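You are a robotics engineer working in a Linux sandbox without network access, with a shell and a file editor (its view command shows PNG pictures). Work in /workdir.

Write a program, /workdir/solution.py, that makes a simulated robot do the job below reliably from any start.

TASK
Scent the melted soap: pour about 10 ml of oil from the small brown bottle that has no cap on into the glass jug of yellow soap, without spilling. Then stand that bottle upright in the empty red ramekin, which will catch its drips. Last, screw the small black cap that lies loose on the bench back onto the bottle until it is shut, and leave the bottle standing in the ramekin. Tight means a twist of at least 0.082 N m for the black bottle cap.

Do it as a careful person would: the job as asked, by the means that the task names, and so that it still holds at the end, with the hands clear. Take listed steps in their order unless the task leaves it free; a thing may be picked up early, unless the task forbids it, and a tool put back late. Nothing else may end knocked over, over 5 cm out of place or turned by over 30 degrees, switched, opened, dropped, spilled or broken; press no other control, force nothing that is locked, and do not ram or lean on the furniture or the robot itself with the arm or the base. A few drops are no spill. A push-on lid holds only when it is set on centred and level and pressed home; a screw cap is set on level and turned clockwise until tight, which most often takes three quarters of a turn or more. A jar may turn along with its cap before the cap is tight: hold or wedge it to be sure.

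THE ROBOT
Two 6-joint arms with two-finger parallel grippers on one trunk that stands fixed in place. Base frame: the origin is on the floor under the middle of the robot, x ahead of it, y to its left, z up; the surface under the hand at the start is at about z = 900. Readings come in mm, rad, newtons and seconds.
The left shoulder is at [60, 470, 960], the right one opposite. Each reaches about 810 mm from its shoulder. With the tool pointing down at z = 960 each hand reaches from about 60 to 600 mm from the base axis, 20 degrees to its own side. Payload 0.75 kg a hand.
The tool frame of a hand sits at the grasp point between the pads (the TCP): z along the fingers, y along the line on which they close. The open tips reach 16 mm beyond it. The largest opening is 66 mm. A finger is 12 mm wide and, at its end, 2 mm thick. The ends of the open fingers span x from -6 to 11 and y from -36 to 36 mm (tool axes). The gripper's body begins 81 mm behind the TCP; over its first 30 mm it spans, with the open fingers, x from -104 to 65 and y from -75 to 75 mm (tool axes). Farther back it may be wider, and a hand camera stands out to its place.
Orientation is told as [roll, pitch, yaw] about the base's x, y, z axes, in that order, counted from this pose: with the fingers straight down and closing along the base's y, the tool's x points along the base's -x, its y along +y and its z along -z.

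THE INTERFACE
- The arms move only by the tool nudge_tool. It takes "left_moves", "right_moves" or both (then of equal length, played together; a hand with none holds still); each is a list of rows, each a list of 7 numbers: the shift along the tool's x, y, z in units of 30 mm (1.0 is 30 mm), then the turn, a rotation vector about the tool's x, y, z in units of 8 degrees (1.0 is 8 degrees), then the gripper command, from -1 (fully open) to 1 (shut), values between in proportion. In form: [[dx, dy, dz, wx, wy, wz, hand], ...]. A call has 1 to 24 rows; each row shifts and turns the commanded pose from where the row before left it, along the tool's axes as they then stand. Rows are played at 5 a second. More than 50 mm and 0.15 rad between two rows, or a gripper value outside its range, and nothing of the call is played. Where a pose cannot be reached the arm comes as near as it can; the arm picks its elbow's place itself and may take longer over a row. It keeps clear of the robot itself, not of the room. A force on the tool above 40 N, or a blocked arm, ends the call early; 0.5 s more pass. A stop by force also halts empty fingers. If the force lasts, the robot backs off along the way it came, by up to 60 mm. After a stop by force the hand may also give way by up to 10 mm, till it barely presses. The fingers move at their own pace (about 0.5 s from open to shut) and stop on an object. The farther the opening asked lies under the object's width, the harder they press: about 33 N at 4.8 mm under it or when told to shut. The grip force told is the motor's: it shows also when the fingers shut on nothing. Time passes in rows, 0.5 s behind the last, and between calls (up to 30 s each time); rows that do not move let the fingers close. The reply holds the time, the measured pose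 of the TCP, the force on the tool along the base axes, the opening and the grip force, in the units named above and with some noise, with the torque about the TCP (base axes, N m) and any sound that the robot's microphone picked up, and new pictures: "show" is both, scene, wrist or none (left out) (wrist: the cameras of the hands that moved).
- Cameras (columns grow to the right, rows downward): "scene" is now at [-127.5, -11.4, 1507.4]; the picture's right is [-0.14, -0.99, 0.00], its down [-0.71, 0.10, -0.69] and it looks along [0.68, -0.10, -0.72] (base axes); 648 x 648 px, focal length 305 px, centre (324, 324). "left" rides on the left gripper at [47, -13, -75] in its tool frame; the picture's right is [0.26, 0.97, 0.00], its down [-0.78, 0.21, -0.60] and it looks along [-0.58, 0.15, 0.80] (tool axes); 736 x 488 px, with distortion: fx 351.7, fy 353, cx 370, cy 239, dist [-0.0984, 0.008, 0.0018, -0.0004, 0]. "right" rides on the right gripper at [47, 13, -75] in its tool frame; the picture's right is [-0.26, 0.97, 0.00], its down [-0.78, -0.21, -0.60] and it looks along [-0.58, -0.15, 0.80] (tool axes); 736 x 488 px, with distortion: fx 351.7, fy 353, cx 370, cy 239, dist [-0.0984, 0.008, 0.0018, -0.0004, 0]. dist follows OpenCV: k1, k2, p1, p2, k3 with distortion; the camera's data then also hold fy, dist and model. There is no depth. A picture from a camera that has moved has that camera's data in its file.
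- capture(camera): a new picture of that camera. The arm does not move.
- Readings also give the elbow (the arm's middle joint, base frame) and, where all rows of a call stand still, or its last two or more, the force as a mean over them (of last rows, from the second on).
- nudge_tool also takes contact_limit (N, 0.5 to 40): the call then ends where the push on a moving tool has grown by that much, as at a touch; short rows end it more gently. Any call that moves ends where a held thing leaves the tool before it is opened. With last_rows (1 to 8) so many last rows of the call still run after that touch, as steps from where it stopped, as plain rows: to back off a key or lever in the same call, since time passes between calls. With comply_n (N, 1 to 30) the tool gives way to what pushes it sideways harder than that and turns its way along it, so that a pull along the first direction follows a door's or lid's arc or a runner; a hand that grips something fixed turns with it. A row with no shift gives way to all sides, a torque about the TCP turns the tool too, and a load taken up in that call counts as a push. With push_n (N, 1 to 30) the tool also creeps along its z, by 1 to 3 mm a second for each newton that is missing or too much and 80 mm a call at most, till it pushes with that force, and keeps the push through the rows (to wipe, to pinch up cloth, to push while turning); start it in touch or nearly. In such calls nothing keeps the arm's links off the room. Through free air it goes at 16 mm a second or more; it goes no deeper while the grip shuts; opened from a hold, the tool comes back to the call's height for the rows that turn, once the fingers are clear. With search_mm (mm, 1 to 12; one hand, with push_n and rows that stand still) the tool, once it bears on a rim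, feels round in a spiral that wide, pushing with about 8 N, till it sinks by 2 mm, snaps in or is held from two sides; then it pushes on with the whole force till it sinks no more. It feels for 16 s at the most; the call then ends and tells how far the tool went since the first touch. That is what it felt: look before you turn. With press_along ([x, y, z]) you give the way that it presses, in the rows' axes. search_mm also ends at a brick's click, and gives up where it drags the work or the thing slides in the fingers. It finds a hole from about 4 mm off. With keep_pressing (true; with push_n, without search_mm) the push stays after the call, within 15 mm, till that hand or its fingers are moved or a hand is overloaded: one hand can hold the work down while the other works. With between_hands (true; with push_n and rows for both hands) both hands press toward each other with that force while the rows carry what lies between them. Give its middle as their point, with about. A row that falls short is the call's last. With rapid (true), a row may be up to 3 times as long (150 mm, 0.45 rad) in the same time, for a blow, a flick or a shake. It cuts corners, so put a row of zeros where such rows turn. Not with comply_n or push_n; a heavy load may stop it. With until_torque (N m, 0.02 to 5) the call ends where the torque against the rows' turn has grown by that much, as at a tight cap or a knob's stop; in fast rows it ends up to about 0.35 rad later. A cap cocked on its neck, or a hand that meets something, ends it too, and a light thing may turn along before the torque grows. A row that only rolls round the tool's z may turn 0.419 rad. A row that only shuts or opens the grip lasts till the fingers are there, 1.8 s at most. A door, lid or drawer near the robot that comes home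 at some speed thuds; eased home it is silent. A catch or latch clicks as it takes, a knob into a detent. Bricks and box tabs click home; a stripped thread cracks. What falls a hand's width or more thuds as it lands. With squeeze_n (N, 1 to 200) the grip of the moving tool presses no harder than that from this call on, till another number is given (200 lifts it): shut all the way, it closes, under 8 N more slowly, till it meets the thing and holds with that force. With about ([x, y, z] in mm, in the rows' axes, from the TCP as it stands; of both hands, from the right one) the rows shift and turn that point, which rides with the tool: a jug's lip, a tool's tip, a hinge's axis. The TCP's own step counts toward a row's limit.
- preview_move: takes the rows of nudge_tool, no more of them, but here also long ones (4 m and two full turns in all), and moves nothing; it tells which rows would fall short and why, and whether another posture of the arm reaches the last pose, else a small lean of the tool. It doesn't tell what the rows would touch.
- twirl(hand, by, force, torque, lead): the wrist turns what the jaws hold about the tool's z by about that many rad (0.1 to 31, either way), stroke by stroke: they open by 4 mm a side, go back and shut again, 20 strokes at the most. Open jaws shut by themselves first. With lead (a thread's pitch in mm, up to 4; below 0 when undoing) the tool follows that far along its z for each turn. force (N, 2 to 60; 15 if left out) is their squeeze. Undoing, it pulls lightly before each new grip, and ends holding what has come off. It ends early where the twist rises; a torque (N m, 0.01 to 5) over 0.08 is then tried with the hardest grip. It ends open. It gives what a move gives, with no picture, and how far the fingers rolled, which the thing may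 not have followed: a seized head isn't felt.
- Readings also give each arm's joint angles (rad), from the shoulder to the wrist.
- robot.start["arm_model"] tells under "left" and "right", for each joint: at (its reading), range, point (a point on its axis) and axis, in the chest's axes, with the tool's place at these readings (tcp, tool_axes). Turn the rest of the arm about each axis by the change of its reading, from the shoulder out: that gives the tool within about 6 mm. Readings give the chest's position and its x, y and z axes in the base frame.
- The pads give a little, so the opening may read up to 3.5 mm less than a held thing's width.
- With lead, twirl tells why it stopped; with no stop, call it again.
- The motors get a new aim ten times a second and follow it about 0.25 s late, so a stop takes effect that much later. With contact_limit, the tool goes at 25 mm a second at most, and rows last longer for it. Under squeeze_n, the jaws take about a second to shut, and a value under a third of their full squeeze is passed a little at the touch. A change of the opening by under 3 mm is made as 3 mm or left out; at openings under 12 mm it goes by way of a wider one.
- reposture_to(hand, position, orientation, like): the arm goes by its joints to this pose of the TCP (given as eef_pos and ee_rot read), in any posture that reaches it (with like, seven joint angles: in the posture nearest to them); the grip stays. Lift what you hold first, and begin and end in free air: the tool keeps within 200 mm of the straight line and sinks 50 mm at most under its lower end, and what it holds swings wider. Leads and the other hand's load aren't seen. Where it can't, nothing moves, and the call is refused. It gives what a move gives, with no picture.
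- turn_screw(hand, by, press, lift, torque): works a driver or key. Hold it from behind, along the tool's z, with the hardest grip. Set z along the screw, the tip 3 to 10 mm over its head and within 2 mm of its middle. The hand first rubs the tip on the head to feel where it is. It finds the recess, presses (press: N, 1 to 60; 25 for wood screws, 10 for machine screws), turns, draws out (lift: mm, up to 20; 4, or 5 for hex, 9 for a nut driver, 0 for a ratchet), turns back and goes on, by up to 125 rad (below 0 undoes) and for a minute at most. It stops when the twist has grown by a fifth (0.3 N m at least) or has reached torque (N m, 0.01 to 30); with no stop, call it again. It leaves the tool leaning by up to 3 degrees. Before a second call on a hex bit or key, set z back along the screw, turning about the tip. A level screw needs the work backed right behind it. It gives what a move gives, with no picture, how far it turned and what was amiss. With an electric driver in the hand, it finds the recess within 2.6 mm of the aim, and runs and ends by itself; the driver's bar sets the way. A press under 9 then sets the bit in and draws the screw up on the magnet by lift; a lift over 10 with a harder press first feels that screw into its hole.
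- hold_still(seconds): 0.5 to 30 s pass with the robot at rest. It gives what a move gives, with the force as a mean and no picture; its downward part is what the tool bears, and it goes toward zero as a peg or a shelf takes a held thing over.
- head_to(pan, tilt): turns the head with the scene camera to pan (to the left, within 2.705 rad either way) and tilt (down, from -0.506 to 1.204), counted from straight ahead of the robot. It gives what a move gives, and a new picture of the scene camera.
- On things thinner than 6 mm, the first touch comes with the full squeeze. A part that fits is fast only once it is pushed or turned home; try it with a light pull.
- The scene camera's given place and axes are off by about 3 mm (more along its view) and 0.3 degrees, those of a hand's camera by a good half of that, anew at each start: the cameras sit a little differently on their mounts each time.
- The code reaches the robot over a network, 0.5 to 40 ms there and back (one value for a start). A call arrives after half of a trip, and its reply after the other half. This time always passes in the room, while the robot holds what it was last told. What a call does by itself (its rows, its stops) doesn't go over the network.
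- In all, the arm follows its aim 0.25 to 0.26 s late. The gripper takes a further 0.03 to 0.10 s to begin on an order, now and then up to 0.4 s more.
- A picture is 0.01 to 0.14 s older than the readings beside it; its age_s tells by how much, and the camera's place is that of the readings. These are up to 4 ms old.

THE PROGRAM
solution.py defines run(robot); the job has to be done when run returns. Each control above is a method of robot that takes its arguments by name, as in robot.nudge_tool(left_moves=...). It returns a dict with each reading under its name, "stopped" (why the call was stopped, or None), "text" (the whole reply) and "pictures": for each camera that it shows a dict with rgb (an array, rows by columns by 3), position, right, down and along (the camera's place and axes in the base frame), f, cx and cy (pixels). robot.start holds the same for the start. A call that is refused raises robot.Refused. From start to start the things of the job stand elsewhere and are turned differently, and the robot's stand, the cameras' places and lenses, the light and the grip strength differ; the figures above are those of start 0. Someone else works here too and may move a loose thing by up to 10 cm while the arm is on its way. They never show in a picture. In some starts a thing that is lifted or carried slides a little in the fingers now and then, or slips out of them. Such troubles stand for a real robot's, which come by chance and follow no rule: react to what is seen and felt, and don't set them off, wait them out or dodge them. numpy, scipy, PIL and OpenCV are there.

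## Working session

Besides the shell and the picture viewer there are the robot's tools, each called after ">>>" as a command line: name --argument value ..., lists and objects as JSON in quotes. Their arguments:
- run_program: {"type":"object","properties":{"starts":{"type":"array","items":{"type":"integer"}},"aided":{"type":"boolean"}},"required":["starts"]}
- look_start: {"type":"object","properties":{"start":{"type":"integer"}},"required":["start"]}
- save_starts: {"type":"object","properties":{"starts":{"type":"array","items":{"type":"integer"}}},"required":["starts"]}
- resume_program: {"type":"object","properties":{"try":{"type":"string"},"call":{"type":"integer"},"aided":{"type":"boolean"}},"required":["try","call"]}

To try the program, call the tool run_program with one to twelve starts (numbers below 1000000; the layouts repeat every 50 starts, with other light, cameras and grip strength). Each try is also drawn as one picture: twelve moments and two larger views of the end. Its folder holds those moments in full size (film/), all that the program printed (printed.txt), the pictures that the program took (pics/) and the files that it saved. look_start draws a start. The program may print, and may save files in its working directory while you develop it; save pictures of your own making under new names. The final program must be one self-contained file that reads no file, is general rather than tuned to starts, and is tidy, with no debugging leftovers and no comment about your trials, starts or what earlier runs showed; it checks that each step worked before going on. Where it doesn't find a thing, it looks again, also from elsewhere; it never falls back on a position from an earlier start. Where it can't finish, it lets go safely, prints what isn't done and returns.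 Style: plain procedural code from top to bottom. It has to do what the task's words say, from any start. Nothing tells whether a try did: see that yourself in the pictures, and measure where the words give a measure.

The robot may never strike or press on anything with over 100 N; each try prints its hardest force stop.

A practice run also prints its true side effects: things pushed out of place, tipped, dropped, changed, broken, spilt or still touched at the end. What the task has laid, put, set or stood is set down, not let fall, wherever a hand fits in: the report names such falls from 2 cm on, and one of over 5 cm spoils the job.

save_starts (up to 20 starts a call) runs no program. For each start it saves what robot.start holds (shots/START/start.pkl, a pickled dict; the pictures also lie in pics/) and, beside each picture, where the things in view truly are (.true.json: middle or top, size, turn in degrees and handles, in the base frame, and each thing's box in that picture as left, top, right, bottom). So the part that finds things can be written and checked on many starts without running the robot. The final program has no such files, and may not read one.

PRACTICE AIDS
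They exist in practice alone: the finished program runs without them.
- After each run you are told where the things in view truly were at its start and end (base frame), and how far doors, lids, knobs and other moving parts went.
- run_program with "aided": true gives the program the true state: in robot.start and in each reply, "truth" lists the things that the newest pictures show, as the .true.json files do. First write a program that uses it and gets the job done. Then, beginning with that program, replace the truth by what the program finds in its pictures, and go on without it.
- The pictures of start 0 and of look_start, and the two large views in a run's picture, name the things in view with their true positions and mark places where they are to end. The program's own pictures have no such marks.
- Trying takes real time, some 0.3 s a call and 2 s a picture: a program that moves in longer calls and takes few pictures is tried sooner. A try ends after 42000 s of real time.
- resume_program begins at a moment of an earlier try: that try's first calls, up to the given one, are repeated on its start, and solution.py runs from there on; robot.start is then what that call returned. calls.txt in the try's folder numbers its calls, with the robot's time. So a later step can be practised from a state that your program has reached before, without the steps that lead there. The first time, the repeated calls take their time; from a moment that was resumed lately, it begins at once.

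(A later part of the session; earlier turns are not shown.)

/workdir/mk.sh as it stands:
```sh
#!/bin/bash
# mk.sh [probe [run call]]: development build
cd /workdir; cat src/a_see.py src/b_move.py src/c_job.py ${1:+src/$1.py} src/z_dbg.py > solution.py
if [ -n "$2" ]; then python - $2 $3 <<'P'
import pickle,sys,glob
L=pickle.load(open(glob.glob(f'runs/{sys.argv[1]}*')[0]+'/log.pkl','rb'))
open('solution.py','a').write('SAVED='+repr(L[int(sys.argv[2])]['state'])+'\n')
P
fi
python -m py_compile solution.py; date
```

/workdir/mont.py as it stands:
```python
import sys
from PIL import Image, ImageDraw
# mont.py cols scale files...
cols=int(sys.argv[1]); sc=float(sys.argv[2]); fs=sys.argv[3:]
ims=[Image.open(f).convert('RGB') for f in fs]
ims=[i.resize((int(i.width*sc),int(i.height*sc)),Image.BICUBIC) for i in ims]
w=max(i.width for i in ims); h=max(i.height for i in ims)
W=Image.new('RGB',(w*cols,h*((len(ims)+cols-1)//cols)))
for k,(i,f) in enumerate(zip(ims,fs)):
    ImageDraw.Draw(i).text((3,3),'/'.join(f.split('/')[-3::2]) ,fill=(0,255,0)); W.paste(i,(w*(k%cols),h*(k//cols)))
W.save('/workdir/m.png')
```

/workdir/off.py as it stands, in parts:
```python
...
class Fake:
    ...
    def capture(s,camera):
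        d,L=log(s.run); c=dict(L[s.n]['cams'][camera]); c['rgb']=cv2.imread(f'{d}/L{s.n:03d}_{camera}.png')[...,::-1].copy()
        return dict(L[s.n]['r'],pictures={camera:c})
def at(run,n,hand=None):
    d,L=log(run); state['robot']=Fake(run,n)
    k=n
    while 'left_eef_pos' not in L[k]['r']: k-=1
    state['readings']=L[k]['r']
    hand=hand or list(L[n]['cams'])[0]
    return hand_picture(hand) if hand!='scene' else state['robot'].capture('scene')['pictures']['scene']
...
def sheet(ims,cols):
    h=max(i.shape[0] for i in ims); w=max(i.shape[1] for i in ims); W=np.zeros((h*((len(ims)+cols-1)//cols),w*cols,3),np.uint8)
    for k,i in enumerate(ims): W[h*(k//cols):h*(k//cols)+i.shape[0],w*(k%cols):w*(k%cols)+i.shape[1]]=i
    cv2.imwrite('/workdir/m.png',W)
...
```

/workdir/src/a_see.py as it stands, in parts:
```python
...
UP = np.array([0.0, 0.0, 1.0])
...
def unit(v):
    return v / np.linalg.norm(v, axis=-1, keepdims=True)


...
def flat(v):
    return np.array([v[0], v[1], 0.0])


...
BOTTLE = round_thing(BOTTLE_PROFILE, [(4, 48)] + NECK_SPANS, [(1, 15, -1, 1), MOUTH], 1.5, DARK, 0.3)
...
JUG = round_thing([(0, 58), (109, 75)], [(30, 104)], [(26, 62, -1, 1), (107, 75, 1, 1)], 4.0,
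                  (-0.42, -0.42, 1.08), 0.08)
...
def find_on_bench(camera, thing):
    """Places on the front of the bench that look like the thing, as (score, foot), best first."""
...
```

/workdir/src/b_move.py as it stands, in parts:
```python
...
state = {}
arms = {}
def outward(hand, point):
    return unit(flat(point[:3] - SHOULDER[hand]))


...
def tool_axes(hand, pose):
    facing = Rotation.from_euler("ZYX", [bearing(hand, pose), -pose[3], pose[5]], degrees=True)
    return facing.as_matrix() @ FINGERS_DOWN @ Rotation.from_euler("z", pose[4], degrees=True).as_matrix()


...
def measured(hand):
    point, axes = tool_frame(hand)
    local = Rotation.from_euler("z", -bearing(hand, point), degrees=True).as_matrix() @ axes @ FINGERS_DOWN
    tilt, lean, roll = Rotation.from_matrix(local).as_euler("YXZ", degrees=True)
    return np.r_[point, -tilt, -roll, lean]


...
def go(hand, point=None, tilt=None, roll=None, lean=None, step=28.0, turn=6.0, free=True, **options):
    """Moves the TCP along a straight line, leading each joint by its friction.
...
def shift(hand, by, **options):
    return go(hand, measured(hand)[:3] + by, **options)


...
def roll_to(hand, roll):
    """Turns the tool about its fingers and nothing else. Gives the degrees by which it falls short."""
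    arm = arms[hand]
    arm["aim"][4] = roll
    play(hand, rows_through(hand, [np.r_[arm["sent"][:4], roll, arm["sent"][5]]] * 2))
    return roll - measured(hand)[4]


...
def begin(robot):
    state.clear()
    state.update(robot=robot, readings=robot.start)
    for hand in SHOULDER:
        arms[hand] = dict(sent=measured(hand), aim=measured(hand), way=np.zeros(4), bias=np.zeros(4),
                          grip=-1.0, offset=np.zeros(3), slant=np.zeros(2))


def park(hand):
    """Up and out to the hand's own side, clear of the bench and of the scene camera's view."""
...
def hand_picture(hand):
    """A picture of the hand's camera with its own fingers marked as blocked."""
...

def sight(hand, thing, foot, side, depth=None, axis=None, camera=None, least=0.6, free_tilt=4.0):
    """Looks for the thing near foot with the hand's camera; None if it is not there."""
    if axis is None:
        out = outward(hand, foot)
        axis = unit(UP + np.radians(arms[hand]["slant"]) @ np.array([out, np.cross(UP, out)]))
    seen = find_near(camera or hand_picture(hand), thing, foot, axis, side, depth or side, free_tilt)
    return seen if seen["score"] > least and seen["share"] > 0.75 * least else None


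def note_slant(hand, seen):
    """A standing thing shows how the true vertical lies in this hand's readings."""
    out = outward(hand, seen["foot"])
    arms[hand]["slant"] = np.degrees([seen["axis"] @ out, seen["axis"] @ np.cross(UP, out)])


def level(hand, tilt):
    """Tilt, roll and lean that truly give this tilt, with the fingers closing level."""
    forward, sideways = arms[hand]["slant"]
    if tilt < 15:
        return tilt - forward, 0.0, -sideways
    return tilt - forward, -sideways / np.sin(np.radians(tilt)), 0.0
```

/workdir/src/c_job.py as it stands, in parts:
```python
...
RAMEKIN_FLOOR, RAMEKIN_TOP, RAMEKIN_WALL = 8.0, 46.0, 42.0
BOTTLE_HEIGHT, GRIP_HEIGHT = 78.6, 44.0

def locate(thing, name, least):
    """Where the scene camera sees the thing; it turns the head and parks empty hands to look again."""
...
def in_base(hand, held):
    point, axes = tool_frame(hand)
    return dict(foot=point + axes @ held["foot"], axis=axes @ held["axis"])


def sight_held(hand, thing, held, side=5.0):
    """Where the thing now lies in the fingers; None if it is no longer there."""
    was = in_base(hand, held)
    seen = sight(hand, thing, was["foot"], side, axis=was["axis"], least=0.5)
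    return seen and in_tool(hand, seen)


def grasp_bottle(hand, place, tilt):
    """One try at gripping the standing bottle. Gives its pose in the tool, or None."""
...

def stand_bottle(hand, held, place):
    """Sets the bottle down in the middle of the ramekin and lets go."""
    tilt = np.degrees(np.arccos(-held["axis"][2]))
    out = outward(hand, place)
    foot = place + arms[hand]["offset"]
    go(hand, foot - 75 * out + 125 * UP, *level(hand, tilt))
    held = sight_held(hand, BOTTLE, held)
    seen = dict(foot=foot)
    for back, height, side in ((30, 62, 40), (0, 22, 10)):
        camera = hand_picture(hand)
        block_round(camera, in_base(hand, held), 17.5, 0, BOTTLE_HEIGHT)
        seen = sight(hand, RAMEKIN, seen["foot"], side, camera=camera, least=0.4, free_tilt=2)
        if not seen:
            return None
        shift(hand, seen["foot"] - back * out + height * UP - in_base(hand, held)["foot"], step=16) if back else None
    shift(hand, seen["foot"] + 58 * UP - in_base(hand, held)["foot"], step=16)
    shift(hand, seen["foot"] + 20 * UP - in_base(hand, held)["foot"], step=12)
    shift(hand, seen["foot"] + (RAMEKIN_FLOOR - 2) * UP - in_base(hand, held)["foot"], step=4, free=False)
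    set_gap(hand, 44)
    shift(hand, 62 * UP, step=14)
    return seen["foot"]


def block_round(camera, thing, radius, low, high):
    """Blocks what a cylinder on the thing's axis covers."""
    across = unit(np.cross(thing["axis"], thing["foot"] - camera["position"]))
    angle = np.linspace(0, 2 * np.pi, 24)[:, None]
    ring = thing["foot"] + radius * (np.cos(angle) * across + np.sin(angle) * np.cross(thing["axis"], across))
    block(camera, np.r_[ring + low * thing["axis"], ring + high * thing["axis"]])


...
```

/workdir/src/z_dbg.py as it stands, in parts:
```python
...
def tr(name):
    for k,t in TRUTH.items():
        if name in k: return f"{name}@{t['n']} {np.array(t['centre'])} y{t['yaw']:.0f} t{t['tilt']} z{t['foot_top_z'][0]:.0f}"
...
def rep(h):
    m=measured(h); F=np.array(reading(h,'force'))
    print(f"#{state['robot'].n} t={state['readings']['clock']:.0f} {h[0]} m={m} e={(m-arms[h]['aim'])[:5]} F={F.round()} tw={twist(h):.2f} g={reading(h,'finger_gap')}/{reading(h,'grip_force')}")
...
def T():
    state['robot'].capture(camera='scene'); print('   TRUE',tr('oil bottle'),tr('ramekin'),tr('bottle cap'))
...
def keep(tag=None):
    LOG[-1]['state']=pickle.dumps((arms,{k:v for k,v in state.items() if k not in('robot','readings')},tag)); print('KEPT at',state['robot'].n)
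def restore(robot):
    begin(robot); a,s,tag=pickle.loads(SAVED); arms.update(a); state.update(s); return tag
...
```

View /workdir/m.png

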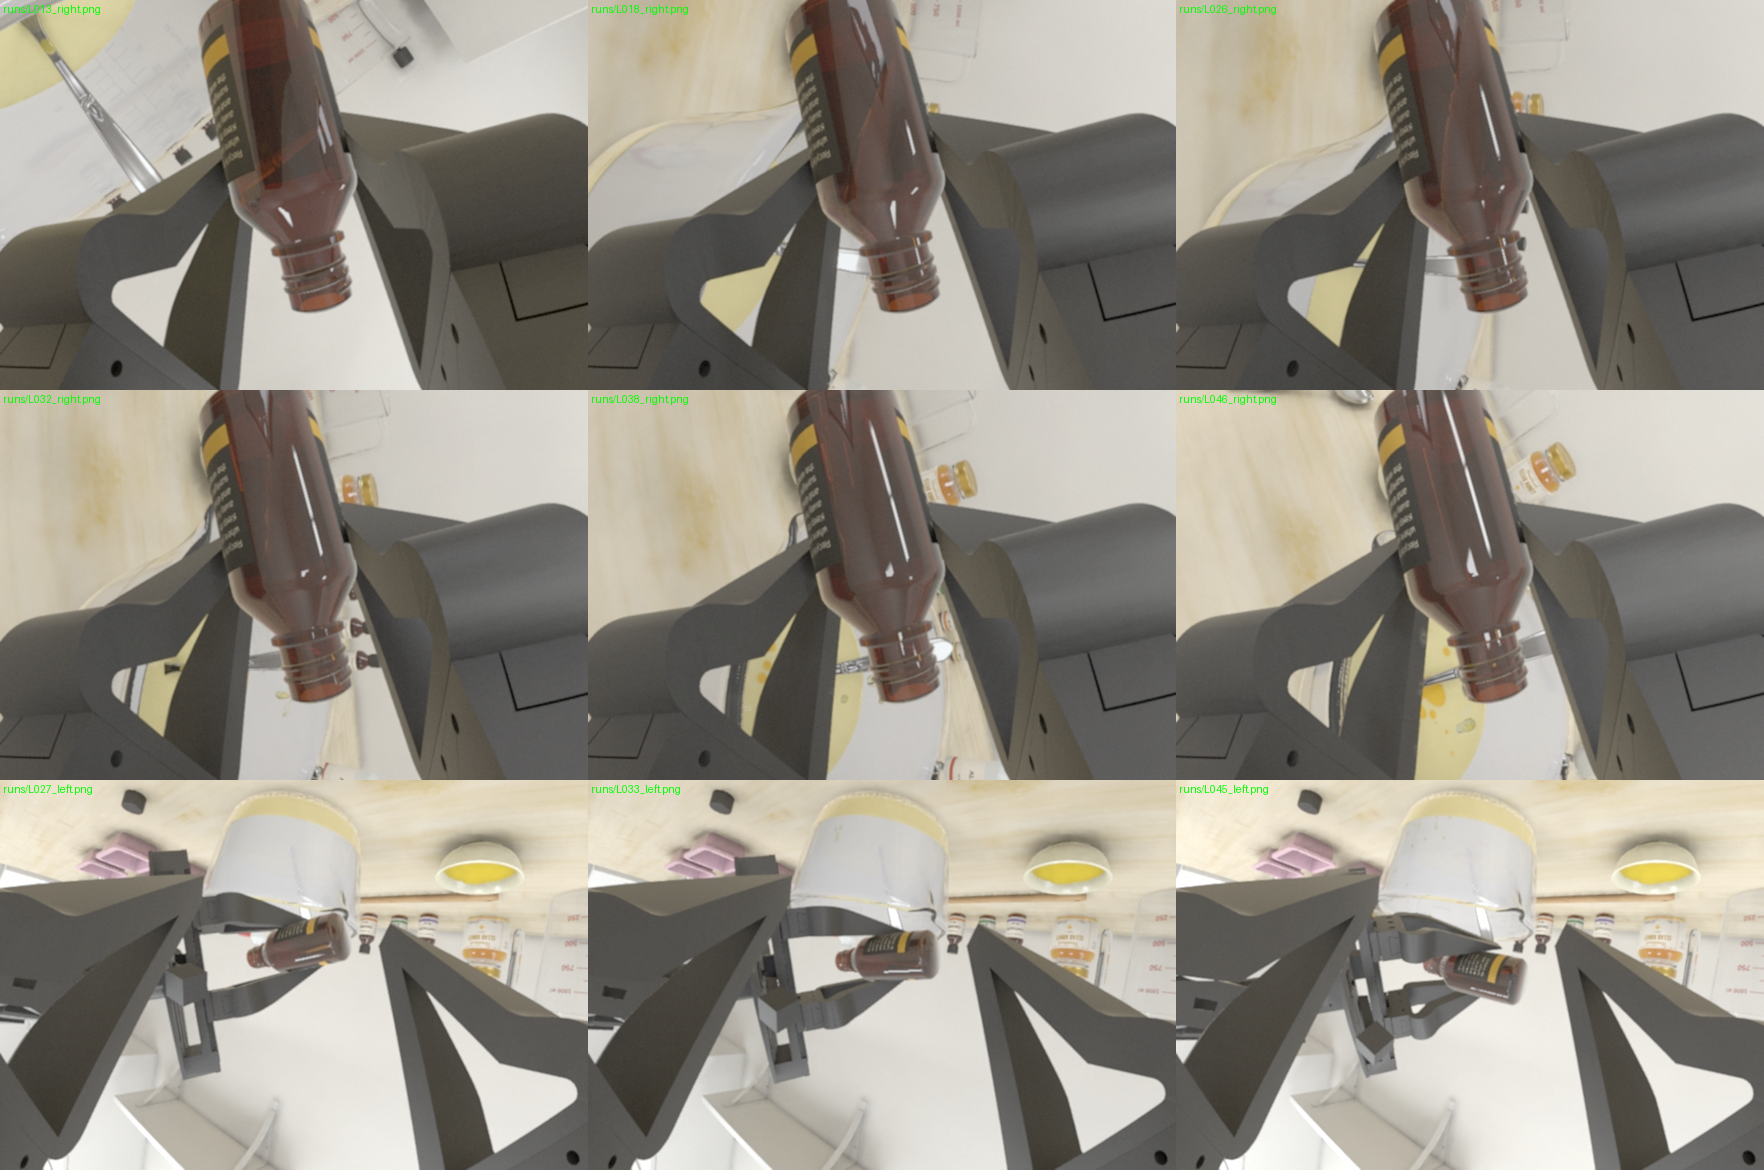

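```bash
cd /workdir; python - <<'E'
s=open('src/b_move.py').read()
s=s.replace('''def sight(hand''','''def plumb(hand, point):
    """The true vertical as it lies in this hand's readings."""
    out = outward(hand, point)
    return unit(UP + np.radians(arms[hand]["slant"]) @ np.array([out, np.cross(UP, out)]))


def sight(hand''').replace('''    if axis is None:
        out = outward(hand, foot)
        axis = unit(UP + np.radians(arms[hand]["slant"]) @ np.array([out, np.cross(UP, out)]))
''','''    axis = plumb(hand, foot) if axis is None else axis
''').replace('''def note_slant(hand, seen):''','''def note_slant(hand, seen, trust=0.6):''').replace('''    arms[hand]["slant"] = np.degrees([seen["axis"] @ out, seen["axis"] @ np.cross(UP, out)])''','''    slant = np.degrees([seen["axis"] @ out, seen["axis"] @ np.cross(UP, out)])
    arms[hand]["slant"] = trust * slant + (1 - trust) * arms[hand]["slant"]''')
open('src/b_move.py','w').write(s)
s=open('src/c_job.py').read()
s=s.replace('''def stand_bottle(''','''def bottle_tilt(hand, held, pose):
    return np.degrees(np.arccos(tool_axes(hand, pose) @ held["axis"] @ plumb(hand, pose)))


def roll_for(hand, held, pose, tilt):
    """The roll that tilts the bottle so far, with the camera coming out on top."""
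    rolls = np.arange(20.0, 166.0) * (1 if hand == "right" else -1)
    return np.interp(tilt, [bottle_tilt(hand, held, np.r_[pose[:4], roll, pose[5]]) for roll in rolls], rolls)


def over_jug(hand, held, place):
    """Finds the jug with the hand's camera and brings the bottle's mouth over it, leaning but not yet pouring."""
    out = outward(hand, place)
    foot = place + arms[hand]["offset"]
    go(hand, foot - 170 * out + 185 * UP)
    camera = hand_picture(hand)
    block_round(camera, in_base(hand, held), 17.5, 0, BOTTLE_HEIGHT)
    seen = sight(hand, JUG, foot, 40, 32, camera=camera, least=0.3, free_tilt=1)
    if seen:
        foot = seen["foot"]
    pose = np.r_[foot + (JUG_TOP + 55) * UP, level(hand, 70)[0], 0, 0]
    pose[4] = roll_for(hand, held, pose, 85)
    pose[:3] -= 22 * out + flat(tool_axes(hand, pose) @ (held["foot"] + BOTTLE_HEIGHT * held["axis"]))
    go(hand, pose[:3] + 30 * UP, pose[3])
    go(hand, pose[:3], roll=roll_for(hand, held, pose, 55))
    return pose


def stand_bottle(''').replace("BOTTLE_HEIGHT, GRIP_HEIGHT = 78.6, 44.0","BOTTLE_HEIGHT, GRIP_HEIGHT, JUG_TOP = 78.6, 44.0, 109.0")
open('src/c_job.py','w').write(s)
E
cat > src/p5.py <<'E'
import time
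def probe(robot):
    global VERB; VERB=0
    begin(robot); park('left'); park('right'); h='right'
    held=None
    while not held: held=grasp_bottle(h,locate(BOTTLE,'bottle',.8),47)
    state['carrying']=h
    shift(h,130*UP-80*outward(h,measured(h))); held=sight_held(h,BOTTLE,held); jug=locate(JUG,'jug',.65); print(jug); keep((held,jug))
    pose=over_jug(h,held,jug); rep(h); T(); keep((held,jug,pose))
    for tilt in list(range(72,88,2))+[92]:
        roll_to(h,roll_for(h,held,pose,tilt)); n=robot.n
        for dt in (0,.15,.15,.3,.6,1.2): time.sleep(dt); robot.capture(camera=h)
        print(tilt,n,state['readings']['clock'],round(bottle_tilt(h,held,measured(h)),1),tr('oil bottle'))
    roll_to(h,roll_for(h,held,pose,50)); T()
E
./mk.sh p5
```

```text
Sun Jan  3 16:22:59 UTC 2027
```

>>> run_program --starts '[0]' --aided true

```text
start 0: the program ran to its end; ended at 62 s after 86 calls; force stops 0; side effects: lemongrass oil tipped; lemongrass oil is still touched; picture: runs/021_start0/film.png
truly, at the start (base frame, mm): lemongrass oil bottle middle [419.0, -6.0, 939.0], turned 117.0 degrees; glass measuring jug middle [653.0, -74.0, 954.0], turned 109.0 degrees; ramekin middle [402.0, 101.0, 923.0], turned -22.0 degrees; microwave time dial middle [613.0, 615.0, 1046.0], turned to 0.0 degrees (shut 0.0, open 330.0); kitchen scale tare button middle [538.0, 320.0, 919.0], slid to -0.0 (shut 0.0, open 2.0); soap mould middle [605.0, -458.0, 914.0], turned -87.0 degrees; microwave start button middle [623.0, 594.0, 946.0], slid to -0.0 (shut 0.0, open 2.0); soap mould middle [599.0, -333.0, 914.0], turned -87.0 degrees; kitchen scale middle [621.0, 379.0, 909.0], turned -87.0 degrees; microwave stop button middle [621.0, 638.0, 946.0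], slid to -0.0 (shut 0.0, open 2.0); black bottle cap middle [537.0, -190.0, 908.0], turned -87.0 degrees
truly, at the end (base frame, mm): lemongrass oil bottle middle [606.0, -8.0, 1053.0], turned 72.0 degrees; glass measuring jug middle [653.0, -74.0, 954.0], turned 109.0 degrees; ramekin middle [402.0, 101.0, 923.0], turned -22.0 degrees; stirring spoon middle [682.0, -54.0, 965.0], turned 171.0 degrees; small dish middle [736.0, 112.0, 916.0], turned -87.0 degrees; black bottle cap middle [537.0, -190.0, 908.0], turned -87.0 degrees; teaspoon middle [668.0, 221.0, 907.0], turned 8.0 degrees; wooden spatula middle [865.0, -15.0, 906.0], turned -85.0 degrees; soap mould middle [599.0, -333.0, 914.0], turned -87.0 degrees; soap mould middle [699.0, -328.0, 914.0], turned -87.0 degrees; microwave time dial middle [613.0, 615.0, 1046.0], turned to 0.0 degrees (shut 0.0, open 330.0); kitchen scale tare button middle [538.0, 320.0, 919.0], slid to -0.0 (shut 0.0, open 2.0); black bottle cap middle [963.0, 29.0, 974.0], turned -97.0 degrees; alcohol spray bottle middle [856.0, -271.0, 961.0], turned -87.0 degrees; melting jug middle [878.0, 236.0, 972.0], turned -57.0 degrees; black bottle cap middle [968.0, -86.0, 974.0], turned -81.0 degrees
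truly, parts that move: microwave time dial turns from 0 (shut) to 330 (open) degrees: 0 at the start, 0 to 0 on the way, 0 at the end; kitchen scale tare button slides from 0 (shut) to 2 (open) mm: -0 at the start, -0 to -0 on the way, -0 at the end; microwave start button slides from 0 (shut) to 2 (open) mm: -0 at the start, -0 to -0 on the way, -0 at the end; microwave stop button slides from 0 (shut) to 2 (open) mm: -0 at the start, -0 to -0 on the way, -0 at the end; spray button slides from 0 (shut) to 6 (open) mm: -0 at the start, -0 to -0 on the way, -0 at the end
   fit#5 BOTTLE sc=0.92 sh=0.94 foot=[423.6 -24.3 893.1] d=[  2.6 -16.2  -6.9] ax=[ 2.8 -1.6]
   fit#7 BOTTLE sc=0.94 sh=0.91 foot=[428.9 -25.8 895.6] d=[ 5.4 -1.5  2.5] ax=[ 3.  -1.4]
   fit#9 BOTTLE sc=0.98 sh=0.93 foot=[429.1 -25.7 897.1] d=[0.2 0.1 1.5] ax=[ 3.8 -0.7]
   fit#11 BOTTLE sc=0.77 sh=0.94 foot=[428.6 -25.  897.4] d=[-0.6  0.6  0.2] ax=[ 3.9 -0.9]
   fit#13 BOTTLE sc=0.76 sh=0.90 foot=[426.7 -24.1 897.6] d=[-0.9 -0.2 -0.2] ax=[4.7 0.2]
   fit#15 BOTTLE sc=0.72 sh=0.97 foot=[ 374.8  -82.3 1025.7] d=[-0.1  0.   0.1] ax=[5.  0.5]
[648.  -57.7 900. ]
KEPT at 16
   fit#18 JUG sc=0.47 sh=0.45 foot=[635.6 -60.5 889.3] d=[-20.   14.3  -8.1] ax=[ 2.9 -1.9]
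#20 t=25 r m=[ 619.5  -37.4 1056.6   69.2   62.2   -0.4] e=[ 0.8  1.6  3.3  0.5 -0.3] F=[-0. -1.  4.] tw=-0.07 g=30.9/33.3
   TRUE oil bottle@21 [ 606.   -8. 1058.] y64 t55 z1019 ramekin@21 [402. 101. 923.] y-22 t0 z900 bottle cap@21 [968. -86. 974.] y-81 t0 z966
KEPT at 21
72 22 26.7 71.9 oil bottle@28 [ 606.   -7. 1056.] y28 t71 z1022
74 29 30.5 73.8 oil bottle@35 [ 605.   -8. 1055.] y24 t73 z1022
76 36 34.2 75.6 oil bottle@42 [ 606.   -8. 1056.] y19 t75 z1023
78 43 38.0 77.9 oil bottle@49 [ 606.   -8. 1056.] y15 t77 z1025
80 50 41.8 79.8 oil bottle@56 [ 606.   -8. 1055.] y11 t79 z1025
82 57 45.6 81.4 oil bottle@63 [ 605.   -8. 1054.] y8 t81 z1024
84 64 49.4 83.6 oil bottle@70 [ 606.   -9. 1053.] y4 t83 z1025
86 71 53.1 85.4 oil bottle@77 [ 605.   -8. 1053.] y1 t85 z1026
92 78 57.1 91.5 oil bottle@84 [ 606.   -8. 1053.] y-8 t91 z1030
   TRUE oil bottle@86 [ 606.   -8. 1053.] y72 t50 z1013 ramekin@86 [402. 101. 923.] y-22 t0 z900 bottle cap@86 [968. -86. 974.] y-81 t0 z966
```

```bash
cd /workdir; cat > t2.py <<'E'
from off import *
ims=[]
for n0 in (43,50,57,64,71,78):
    P=[at('021',n0+k)['rgb'].astype(np.float32) for k in range(1,7)]
    med=np.median(P,0)
    for p in P:
        a=(255*(p[...,::-1]/255)**.9)[270:440,290:400]; dd=np.clip(128+4*cv2.GaussianBlur(p-med,(0,0),1)[...,::-1],0,255)[270:440,290:400]
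        ims.append(cv2.resize(np.hstack([a,dd]).astype(np.uint8),None,fx=1.3,fy=1.3))
sheet(ims,6)
E
python t2.py; cp m.png m1.png; python mont.py 2 1 runs/021_start0/F018_JUG.jpg runs/021_start0/L065_right.png; cp m.png m2.png
```

```text
(no output)
```

View /workdir/m1.png

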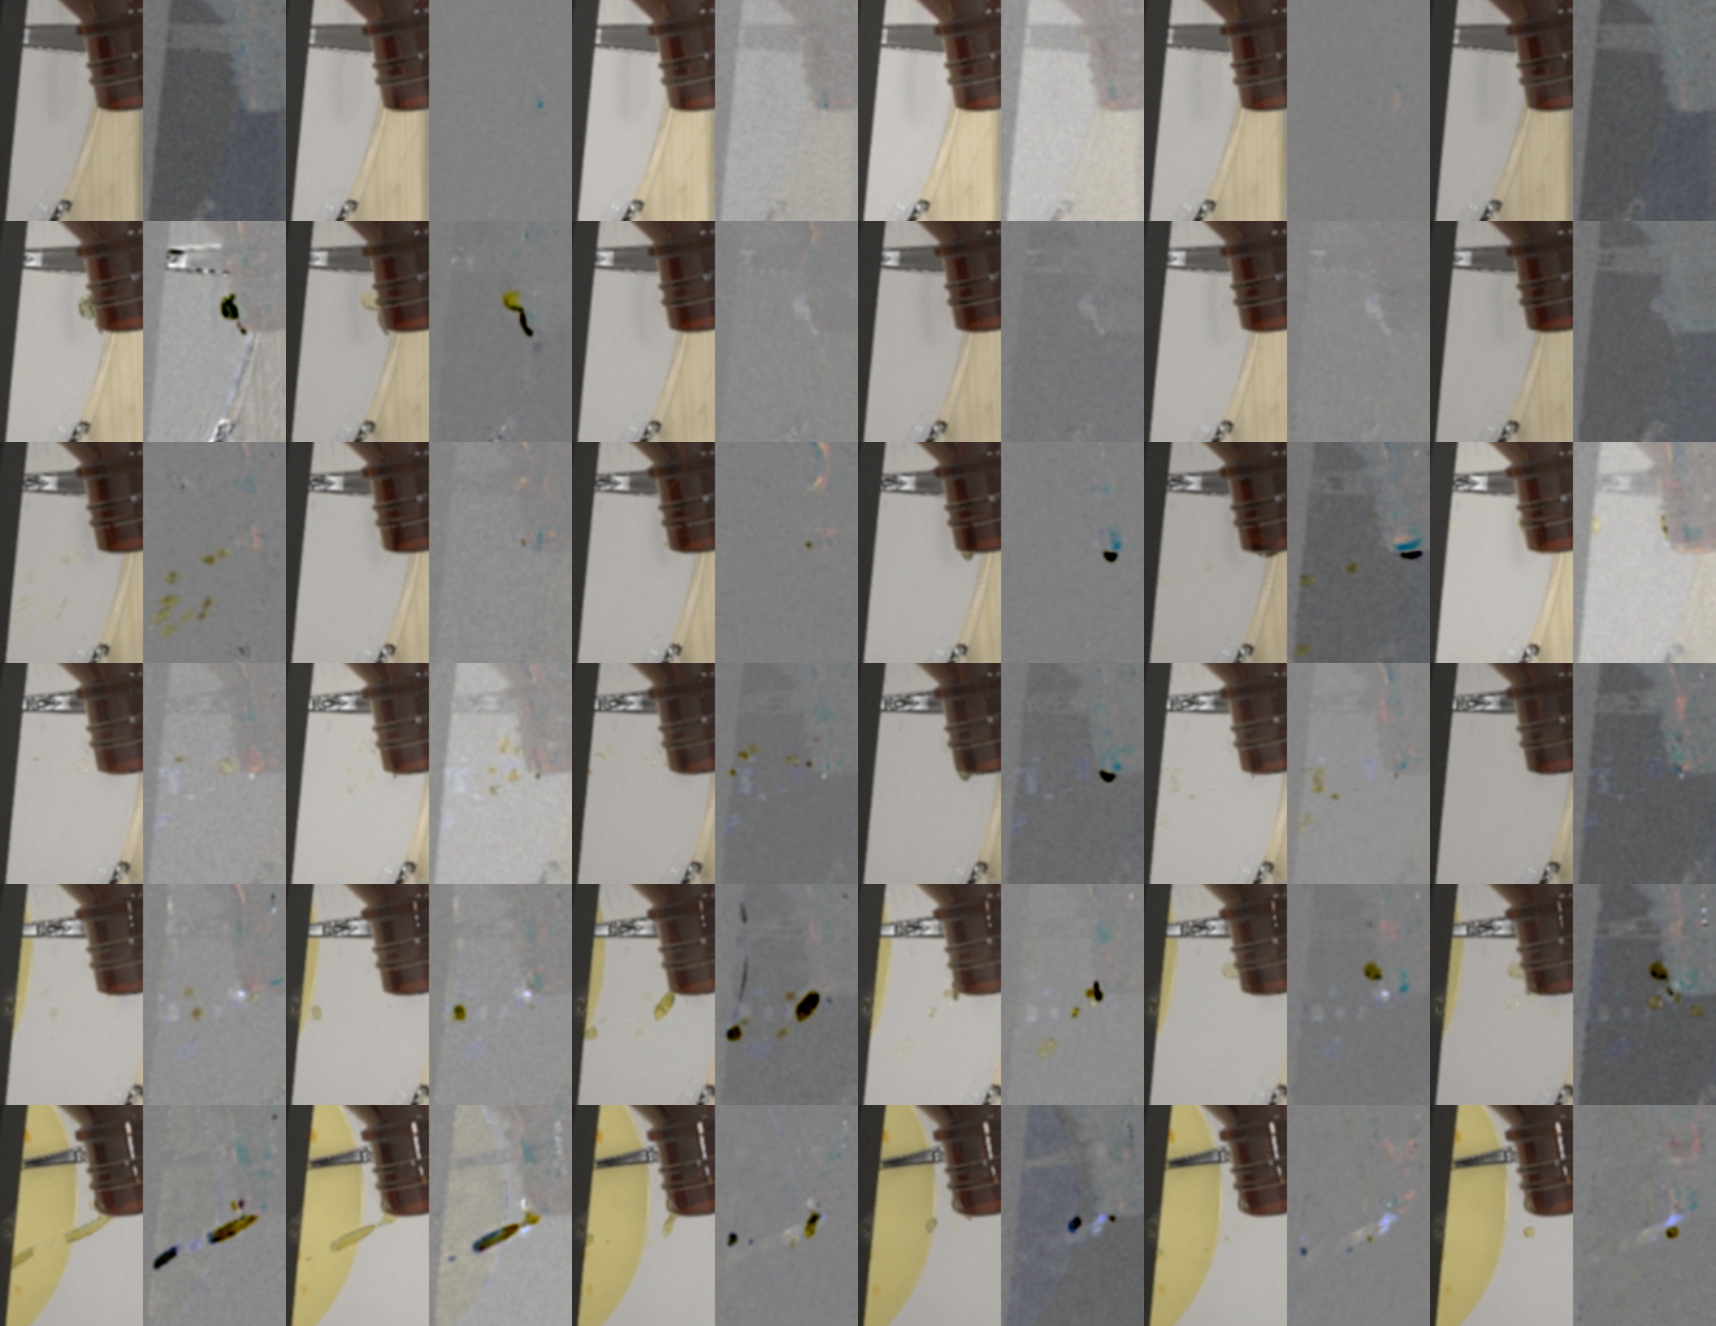

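View /workdir/m2.png

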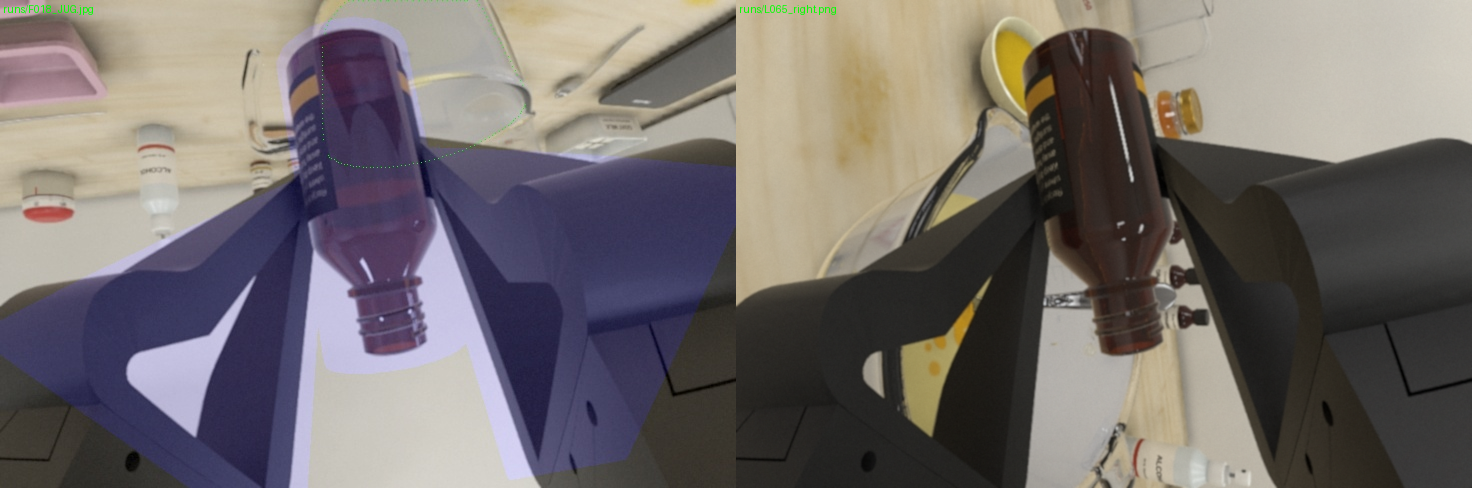

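```bash
cd /workdir; cat > src/p6.py <<'E'
def probe(robot):
    global VERB; VERB=0
    held,jug,pose=restore(robot); h='right'
    go(h,[480,-120,1056]); go(h,[480,-120,1000]); pose=measured(h)
    roll_to(h,roll_for(h,held,pose,76)); roll_to(h,roll_for(h,held,pose,90)); robot.hold_still(seconds=8); T()
    roll_to(h,roll_for(h,held,pose,50)); T()
E
./mk.sh p6 021 21
```

```text
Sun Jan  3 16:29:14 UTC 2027
```

>>> resume_program --try "021_start0" --call 21 --aided true

```text
start 0: the program ran to its end; ended at 43 s after 8 calls; force stops 0; side effects: lemongrass oil tipped; spilled 9 ml or g; lemongrass oil is still touched; something was spilt; picture: runs/022_start0/film.png
truly, at the start (base frame, mm): lemongrass oil bottle middle [419.0, -6.0, 939.0], turned 117.0 degrees; glass measuring jug middle [653.0, -74.0, 954.0], turned 109.0 degrees; ramekin middle [402.0, 101.0, 923.0], turned -22.0 degrees; microwave time dial middle [613.0, 615.0, 1046.0], turned to 0.0 degrees (shut 0.0, open 330.0); kitchen scale tare button middle [538.0, 320.0, 919.0], slid to -0.0 (shut 0.0, open 2.0); soap mould middle [605.0, -458.0, 914.0], turned -87.0 degrees; microwave start button middle [623.0, 594.0, 946.0], slid to -0.0 (shut 0.0, open 2.0); soap mould middle [599.0, -333.0, 914.0], turned -87.0 degrees; kitchen scale middle [621.0, 379.0, 909.0], turned -87.0 degrees; microwave stop button middle [621.0, 638.0, 946.0], slid to -0.0 (shut 0.0, open 2.0); black bottle cap middle [537.0, -190.0, 908.0], turned -87.0 degrees
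truly, at the end (base frame, mm): lemongrass oil bottle middle [463.0, -88.0, 1003.0], turned 76.0 degrees; glass measuring jug middle [653.0, -74.0, 954.0], turned 109.0 degrees; ramekin middle [402.0, 101.0, 923.0], turned -22.0 degrees; stirring spoon middle [682.0, -54.0, 965.0], turned 171.0 degrees; soap mould middle [599.0, -333.0, 914.0], turned -87.0 degrees; soap mould middle [699.0, -328.0, 914.0], turned -87.0 degrees; small dish middle [736.0, 112.0, 916.0], turned -87.0 degrees; microwave time dial middle [613.0, 615.0, 1046.0], turned to 0.0 degrees (shut 0.0, open 330.0); kitchen scale tare button middle [538.0, 320.0, 919.0], slid to -0.0 (shut 0.0, open 2.0); teaspoon middle [668.0, 221.0, 907.0], turned 8.0 degrees; soap mould middle [605.0, -458.0, 914.0], turned -87.0 degrees; microwave start button middle [623.0, 594.0, 946.0], slid to -0.0 (shut 0.0, open 2.0); kitchen scale middle [621.0, 379.0, 909.0], turned -87.0 degrees; microwave stop button middle [621.0, 638.0, 946.0], slid to -0.0 (shut 0.0, open 2.0); wooden spatula middle [865.0, -15.0, 906.0], turned -85.0 degrees; spray button middle [856.0, -271.0, 1035.0], slid to -0.0 (shut 0.0, open 6.0)
truly, parts that move: microwave time dial turns from 0 (shut) to 330 (open) degrees: 0 at the start, 0 to 0 on the way, 0 at the end; kitchen scale tare button slides from 0 (shut) to 2 (open) mm: -0 at the start, -0 to -0 on the way, -0 at the end; microwave start button slides from 0 (shut) to 2 (open) mm: -0 at the start, -0 to -0 on the way, -0 at the end; microwave stop button slides from 0 (shut) to 2 (open) mm: -0 at the start, -0 to -0 on the way, -0 at the end; spray button slides from 0 (shut) to 6 (open) mm: -0 at the start, -0 to -0 on the way, -0 at the end
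   TRUE oil bottle@6 [ 463.  -88. 1004.] y-1 t89 z980 ramekin@6 [402. 101. 923.] y-22 t0 z900 bottle cap@5 [ 537. -190.  908.] y-87 t0 z900
   TRUE oil bottle@8 [ 463.  -88. 1003.] y76 t50 z963 ramekin@8 [402. 101. 923.] y-22 t0 z900 bottle cap@5 [ 537. -190.  908.] y-87 t0 z900
```

```bash
cd /workdir; cat > spill.sh <<'E'
#!/bin/bash
cat > /workdir/src/p6.py <<P
def probe(robot):
    global VERB; VERB=0
    held,jug,pose=restore(robot); h='right'
    go(h,[480,-120,1056]); go(h,[480,-120,1000]); pose=measured(h)
    roll_to(h,roll_for(h,held,pose,76)); roll_to(h,roll_for(h,held,pose,$1)); robot.hold_still(seconds=$2); T(); print(bottle_tilt(h,held,measured(h)))
    roll_to(h,roll_for(h,held,pose,50))
P
/workdir/mk.sh p6 021 21
E
chmod +x spill.sh; ./spill.sh 90 30
```

```text
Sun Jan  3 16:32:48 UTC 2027
```

>>> resume_program --try "021_start0" --call 21 --aided true

```text
start 0: the program ran to its end; ended at 65 s after 7 calls; force stops 0; side effects: lemongrass oil tipped; spilled 9 ml or g; lemongrass oil is still touched; something was spilt; picture: runs/023_start0/film.png
truly, at the start (base frame, mm): lemongrass oil bottle middle [419.0, -6.0, 939.0], turned 117.0 degrees; glass measuring jug middle [653.0, -74.0, 954.0], turned 109.0 degrees; ramekin middle [402.0, 101.0, 923.0], turned -22.0 degrees; microwave time dial middle [613.0, 615.0, 1046.0], turned to 0.0 degrees (shut 0.0, open 330.0); kitchen scale tare button middle [538.0, 320.0, 919.0], slid to -0.0 (shut 0.0, open 2.0); soap mould middle [605.0, -458.0, 914.0], turned -87.0 degrees; microwave start button middle [623.0, 594.0, 946.0], slid to -0.0 (shut 0.0, open 2.0); soap mould middle [599.0, -333.0, 914.0], turned -87.0 degrees; kitchen scale middle [621.0, 379.0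, 909.0], turned -87.0 degrees; microwave stop button middle [621.0, 638.0, 946.0], slid to -0.0 (shut 0.0, open 2.0); black bottle cap middle [537.0, -190.0, 908.0], turned -87.0 degrees
truly, at the end (base frame, mm): lemongrass oil bottle middle [463.0, -88.0, 1003.0], turned 76.0 degrees; glass measuring jug middle [653.0, -74.0, 954.0], turned 109.0 degrees; ramekin middle [402.0, 101.0, 923.0], turned -22.0 degrees; stirring spoon middle [682.0, -54.0, 965.0], turned 171.0 degrees; soap mould middle [599.0, -333.0, 914.0], turned -87.0 degrees; soap mould middle [699.0, -328.0, 914.0], turned -87.0 degrees; small dish middle [736.0, 112.0, 916.0], turned -87.0 degrees; microwave time dial middle [613.0, 615.0, 1046.0], turned to 0.0 degrees (shut 0.0, open 330.0); kitchen scale tare button middle [538.0, 320.0, 919.0], slid to -0.0 (shut 0.0, open 2.0); teaspoon middle [668.0, 221.0, 907.0], turned 8.0 degrees; soap mould middle [605.0, -458.0, 914.0], turned -87.0 degrees; microwave start button middle [623.0, 594.0, 946.0], slid to -0.0 (shut 0.0, open 2.0); kitchen scale middle [621.0, 379.0, 909.0], turned -87.0 degrees; microwave stop button middle [621.0, 638.0, 946.0], slid to -0.0 (shut 0.0, open 2.0); wooden spatula middle [865.0, -15.0, 906.0], turned -85.0 degrees; spray button middle [856.0, -271.0, 1035.0], slid to -0.0 (shut 0.0, open 6.0)
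truly, parts that move: microwave time dial turns from 0 (shut) to 330 (open) degrees: 0 at the start, 0 to 0 on the way, 0 at the end; kitchen scale tare button slides from 0 (shut) to 2 (open) mm: -0 at the start, -0 to -0 on the way, -0 at the end; microwave start button slides from 0 (shut) to 2 (open) mm: -0 at the start, -0 to -0 on the way, -0 at the end; microwave stop button slides from 0 (shut) to 2 (open) mm: -0 at the start, -0 to -0 on the way, -0 at the end; spray button slides from 0 (shut) to 6 (open) mm: -0 at the start, -0 to -0 on the way, -0 at the end
   TRUE oil bottle@6 [ 463.  -88. 1004.] y-2 t89 z980 ramekin@6 [402. 101. 923.] y-22 t0 z900 bottle cap@5 [ 537. -190.  908.] y-87 t0 z900
89.86999882645172
```

```bash
cd /workdir; ./spill.sh 98 12
```

```text
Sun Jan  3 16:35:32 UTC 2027
```

>>> resume_program --try "021_start0" --call 21 --aided true

```text
start 0: the program ran to its end; ended at 47 s after 7 calls; force stops 0; side effects: lemongrass oil tipped; spilled 17 ml or g; lemongrass oil is still touched; something was spilt; picture: runs/024_start0/film.png
truly, at the start (base frame, mm): lemongrass oil bottle middle [419.0, -6.0, 939.0], turned 117.0 degrees; glass measuring jug middle [653.0, -74.0, 954.0], turned 109.0 degrees; ramekin middle [402.0, 101.0, 923.0], turned -22.0 degrees; microwave time dial middle [613.0, 615.0, 1046.0], turned to 0.0 degrees (shut 0.0, open 330.0); kitchen scale tare button middle [538.0, 320.0, 919.0], slid to -0.0 (shut 0.0, open 2.0); soap mould middle [605.0, -458.0, 914.0], turned -87.0 degrees; microwave start button middle [623.0, 594.0, 946.0], slid to -0.0 (shut 0.0, open 2.0); soap mould middle [599.0, -333.0, 914.0], turned -87.0 degrees; kitchen scale middle [621.0, 379.0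, 909.0], turned -87.0 degrees; microwave stop button middle [621.0, 638.0, 946.0], slid to -0.0 (shut 0.0, open 2.0); black bottle cap middle [537.0, -190.0, 908.0], turned -87.0 degrees
truly, at the end (base frame, mm): lemongrass oil bottle middle [463.0, -88.0, 1004.0], turned 76.0 degrees; glass measuring jug middle [653.0, -74.0, 954.0], turned 109.0 degrees; ramekin middle [402.0, 101.0, 923.0], turned -22.0 degrees; stirring spoon middle [682.0, -54.0, 965.0], turned 171.0 degrees; soap mould middle [599.0, -333.0, 914.0], turned -87.0 degrees; soap mould middle [699.0, -328.0, 914.0], turned -87.0 degrees; small dish middle [736.0, 112.0, 916.0], turned -87.0 degrees; microwave time dial middle [613.0, 615.0, 1046.0], turned to 0.0 degrees (shut 0.0, open 330.0); kitchen scale tare button middle [538.0, 320.0, 919.0], slid to -0.0 (shut 0.0, open 2.0); teaspoon middle [668.0, 221.0, 907.0], turned 8.0 degrees; soap mould middle [605.0, -458.0, 914.0], turned -87.0 degrees; microwave start button middle [623.0, 594.0, 946.0], slid to -0.0 (shut 0.0, open 2.0); kitchen scale middle [621.0, 379.0, 909.0], turned -87.0 degrees; microwave stop button middle [621.0, 638.0, 946.0], slid to -0.0 (shut 0.0, open 2.0); wooden spatula middle [865.0, -15.0, 906.0], turned -85.0 degrees; spray button middle [856.0, -271.0, 1035.0], slid to -0.0 (shut 0.0, open 6.0)
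truly, parts that move: microwave time dial turns from 0 (shut) to 330 (open) degrees: 0 at the start, 0 to 0 on the way, 0 at the end; kitchen scale tare button slides from 0 (shut) to 2 (open) mm: -0 at the start, -0 to -0 on the way, -0 at the end; microwave start button slides from 0 (shut) to 2 (open) mm: -0 at the start, -0 to -0 on the way, -0 at the end; microwave stop button slides from 0 (shut) to 2 (open) mm: -0 at the start, -0 to -0 on the way, -0 at the end; spray button slides from 0 (shut) to 6 (open) mm: -0 at the start, -0 to -0 on the way, -0 at the end
   TRUE oil bottle@6 [ 463.  -88. 1004.] y-12 t97 z977 ramekin@6 [402. 101. 923.] y-22 t0 z900 bottle cap@5 [ 537. -190.  908.] y-87 t0 z900
97.99599657206738
```

```bash
cd /workdir; ./spill.sh 85 12
```

```text
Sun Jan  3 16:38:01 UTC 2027
```

>>> resume_program --try "021_start0" --call 21 --aided true

```text
start 0: the program ran to its end; ended at 47 s after 7 calls; force stops 0; side effects: lemongrass oil tipped; spilled 3 ml or g; lemongrass oil is still touched; something was spilt; picture: runs/025_start0/film.png
truly, at the start (base frame, mm): lemongrass oil bottle middle [419.0, -6.0, 939.0], turned 117.0 degrees; glass measuring jug middle [653.0, -74.0, 954.0], turned 109.0 degrees; ramekin middle [402.0, 101.0, 923.0], turned -22.0 degrees; microwave time dial middle [613.0, 615.0, 1046.0], turned to 0.0 degrees (shut 0.0, open 330.0); kitchen scale tare button middle [538.0, 320.0, 919.0], slid to -0.0 (shut 0.0, open 2.0); soap mould middle [605.0, -458.0, 914.0], turned -87.0 degrees; microwave start button middle [623.0, 594.0, 946.0], slid to -0.0 (shut 0.0, open 2.0); soap mould middle [599.0, -333.0, 914.0], turned -87.0 degrees; kitchen scale middle [621.0, 379.0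, 909.0], turned -87.0 degrees; microwave stop button middle [621.0, 638.0, 946.0], slid to -0.0 (shut 0.0, open 2.0); black bottle cap middle [537.0, -190.0, 908.0], turned -87.0 degrees
truly, at the end (base frame, mm): lemongrass oil bottle middle [463.0, -88.0, 1003.0], turned 76.0 degrees; glass measuring jug middle [653.0, -74.0, 954.0], turned 109.0 degrees; ramekin middle [402.0, 101.0, 923.0], turned -22.0 degrees; stirring spoon middle [682.0, -54.0, 965.0], turned 171.0 degrees; soap mould middle [599.0, -333.0, 914.0], turned -87.0 degrees; soap mould middle [699.0, -328.0, 914.0], turned -87.0 degrees; small dish middle [736.0, 112.0, 916.0], turned -87.0 degrees; microwave time dial middle [613.0, 615.0, 1046.0], turned to 0.0 degrees (shut 0.0, open 330.0); kitchen scale tare button middle [538.0, 320.0, 919.0], slid to -0.0 (shut 0.0, open 2.0); teaspoon middle [668.0, 221.0, 907.0], turned 8.0 degrees; soap mould middle [605.0, -458.0, 914.0], turned -87.0 degrees; microwave start button middle [623.0, 594.0, 946.0], slid to -0.0 (shut 0.0, open 2.0); kitchen scale middle [621.0, 379.0, 909.0], turned -87.0 degrees; microwave stop button middle [621.0, 638.0, 946.0], slid to -0.0 (shut 0.0, open 2.0); wooden spatula middle [865.0, -15.0, 906.0], turned -85.0 degrees; spray button middle [856.0, -271.0, 1035.0], slid to -0.0 (shut 0.0, open 6.0)
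truly, parts that move: microwave time dial turns from 0 (shut) to 330 (open) degrees: 0 at the start, 0 to 0 on the way, 0 at the end; kitchen scale tare button slides from 0 (shut) to 2 (open) mm: -0 at the start, -0 to -0 on the way, -0 at the end; microwave start button slides from 0 (shut) to 2 (open) mm: -0 at the start, -0 to -0 on the way, -0 at the end; microwave stop button slides from 0 (shut) to 2 (open) mm: -0 at the start, -0 to -0 on the way, -0 at the end; spray button slides from 0 (shut) to 6 (open) mm: -0 at the start, -0 to -0 on the way, -0 at the end
   TRUE oil bottle@6 [ 464.  -89. 1003.] y6 t84 z976 ramekin@6 [402. 101. 923.] y-22 t0 z900 bottle cap@5 [ 537. -190.  908.] y-87 t0 z900
84.37073730528107
```

```bash
cd /workdir; cat > t3.py <<'E'
from off import *
def kept(th,rb=15,rn=5.8,h0=2.5):
    h,x=np.meshgrid(np.arange(h0+.1,78.6,.2),np.arange(-16,16,.2)); r=np.interp(h,[0,49,52.3,62.5,78.6],[rb,rb,rb-.9,rn,rn])
    t=np.radians(th); below=(h-78.6)*np.cos(t)-(x-rn)*np.sin(t)<0
    return (2*np.sqrt(np.maximum(r*r-x*x,0))*below).sum()*.04/1000
for rb,rn in((15,5.8),(14.3,5.8),(15,6.5),(15.5,6.5),(16.3,7.6)): print(rb,rn,[(th,round(kept(th,rb,rn),1)) for th in (0,60,65,70,75,80,84,89,93,97,102,110)])
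cam=at('021',21,'scene'); print(find_on_bench(cam,JUG)[:3]); cam=at('021',86,'scene'); print(find_on_bench(cam,JUG)[:3])
E
python t3.py
```

```text
15 5.8 [(0, np.float64(40.1)), (60, np.float64(38.3)), (65, np.float64(36.9)), (70, np.float64(34.5)), (75, np.float64(30.2)), (80, np.float64(23.7)), (84, np.float64(18.0)), (89, np.float64(11.0)), (93, np.float64(6.0)), (97, np.float64(2.1)), (102, np.float64(0.4)), (110, np.float64(0.0))]
14.3 5.8 [(0, np.float64(36.7)), (60, np.float64(35.1)), (65, np.float64(33.8)), (70, np.float64(31.7)), (75, np.float64(27.9)), (80, np.float64(21.7)), (84, np.float64(16.3)), (89, np.float64(9.7)), (93, np.float64(5.0)), (97, np.float64(1.5)), (102, np.float64(0.2)), (110, np.float64(0.0))]
15 6.5 [(0, np.float64(40.7)), (60, np.float64(38.3)), (65, np.float64(36.7)), (70, np.float64(34.0)), (75, np.float64(29.3)), (80, np.float64(22.6)), (84, np.float64(16.9)), (89, np.float64(9.9)), (93, np.float64(5.1)), (97, np.float64(1.6)), (102, np.float64(0.2)), (110, np.float64(0.0))]
15.5 6.5 [(0, np.float64(43.3)), (60, np.float64(40.7)), (65, np.float64(39.0)), (70, np.float64(36.1)), (75, np.float64(31.0)), (80, np.float64(24.0)), (84, np.float64(18.1)), (89, np.float64(10.9)), (93, np.float64(5.9)), (97, np.float64(2.0)), (102, np.float64(0.3)), (110, np.float64(0.0))]
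16.3 7.6 [(0, np.float64(48.6)), (60, np.float64(44.4)), (65, np.float64(42.0)), (70, np.float64(38.3)), (75, np.float64(32.1)), (80, np.float64(24.4)), (84, np.float64(18.1)), (89, np.float64(10.7)), (93, np.float64(5.5)), (97, np.float64(1.7)), (102, np.float64(0.2)), (110, np.float64(0.0))]
[(0.4302113850911458, array([651.5, -55.9, 900. ])), (0.40494849465110083, array([726.8, 379.7, 900. ])), (0.3280829236023408, array([ 732.5, -468.2,  900. ]))]
[(0.4768323609323213, array([652.6, -56.9, 900. ])), (0.40496404243238043, array([725.9, 380.6, 900. ])), (0.3150057971925664, array([ 732.8, -468.2,  900. ]))]
```

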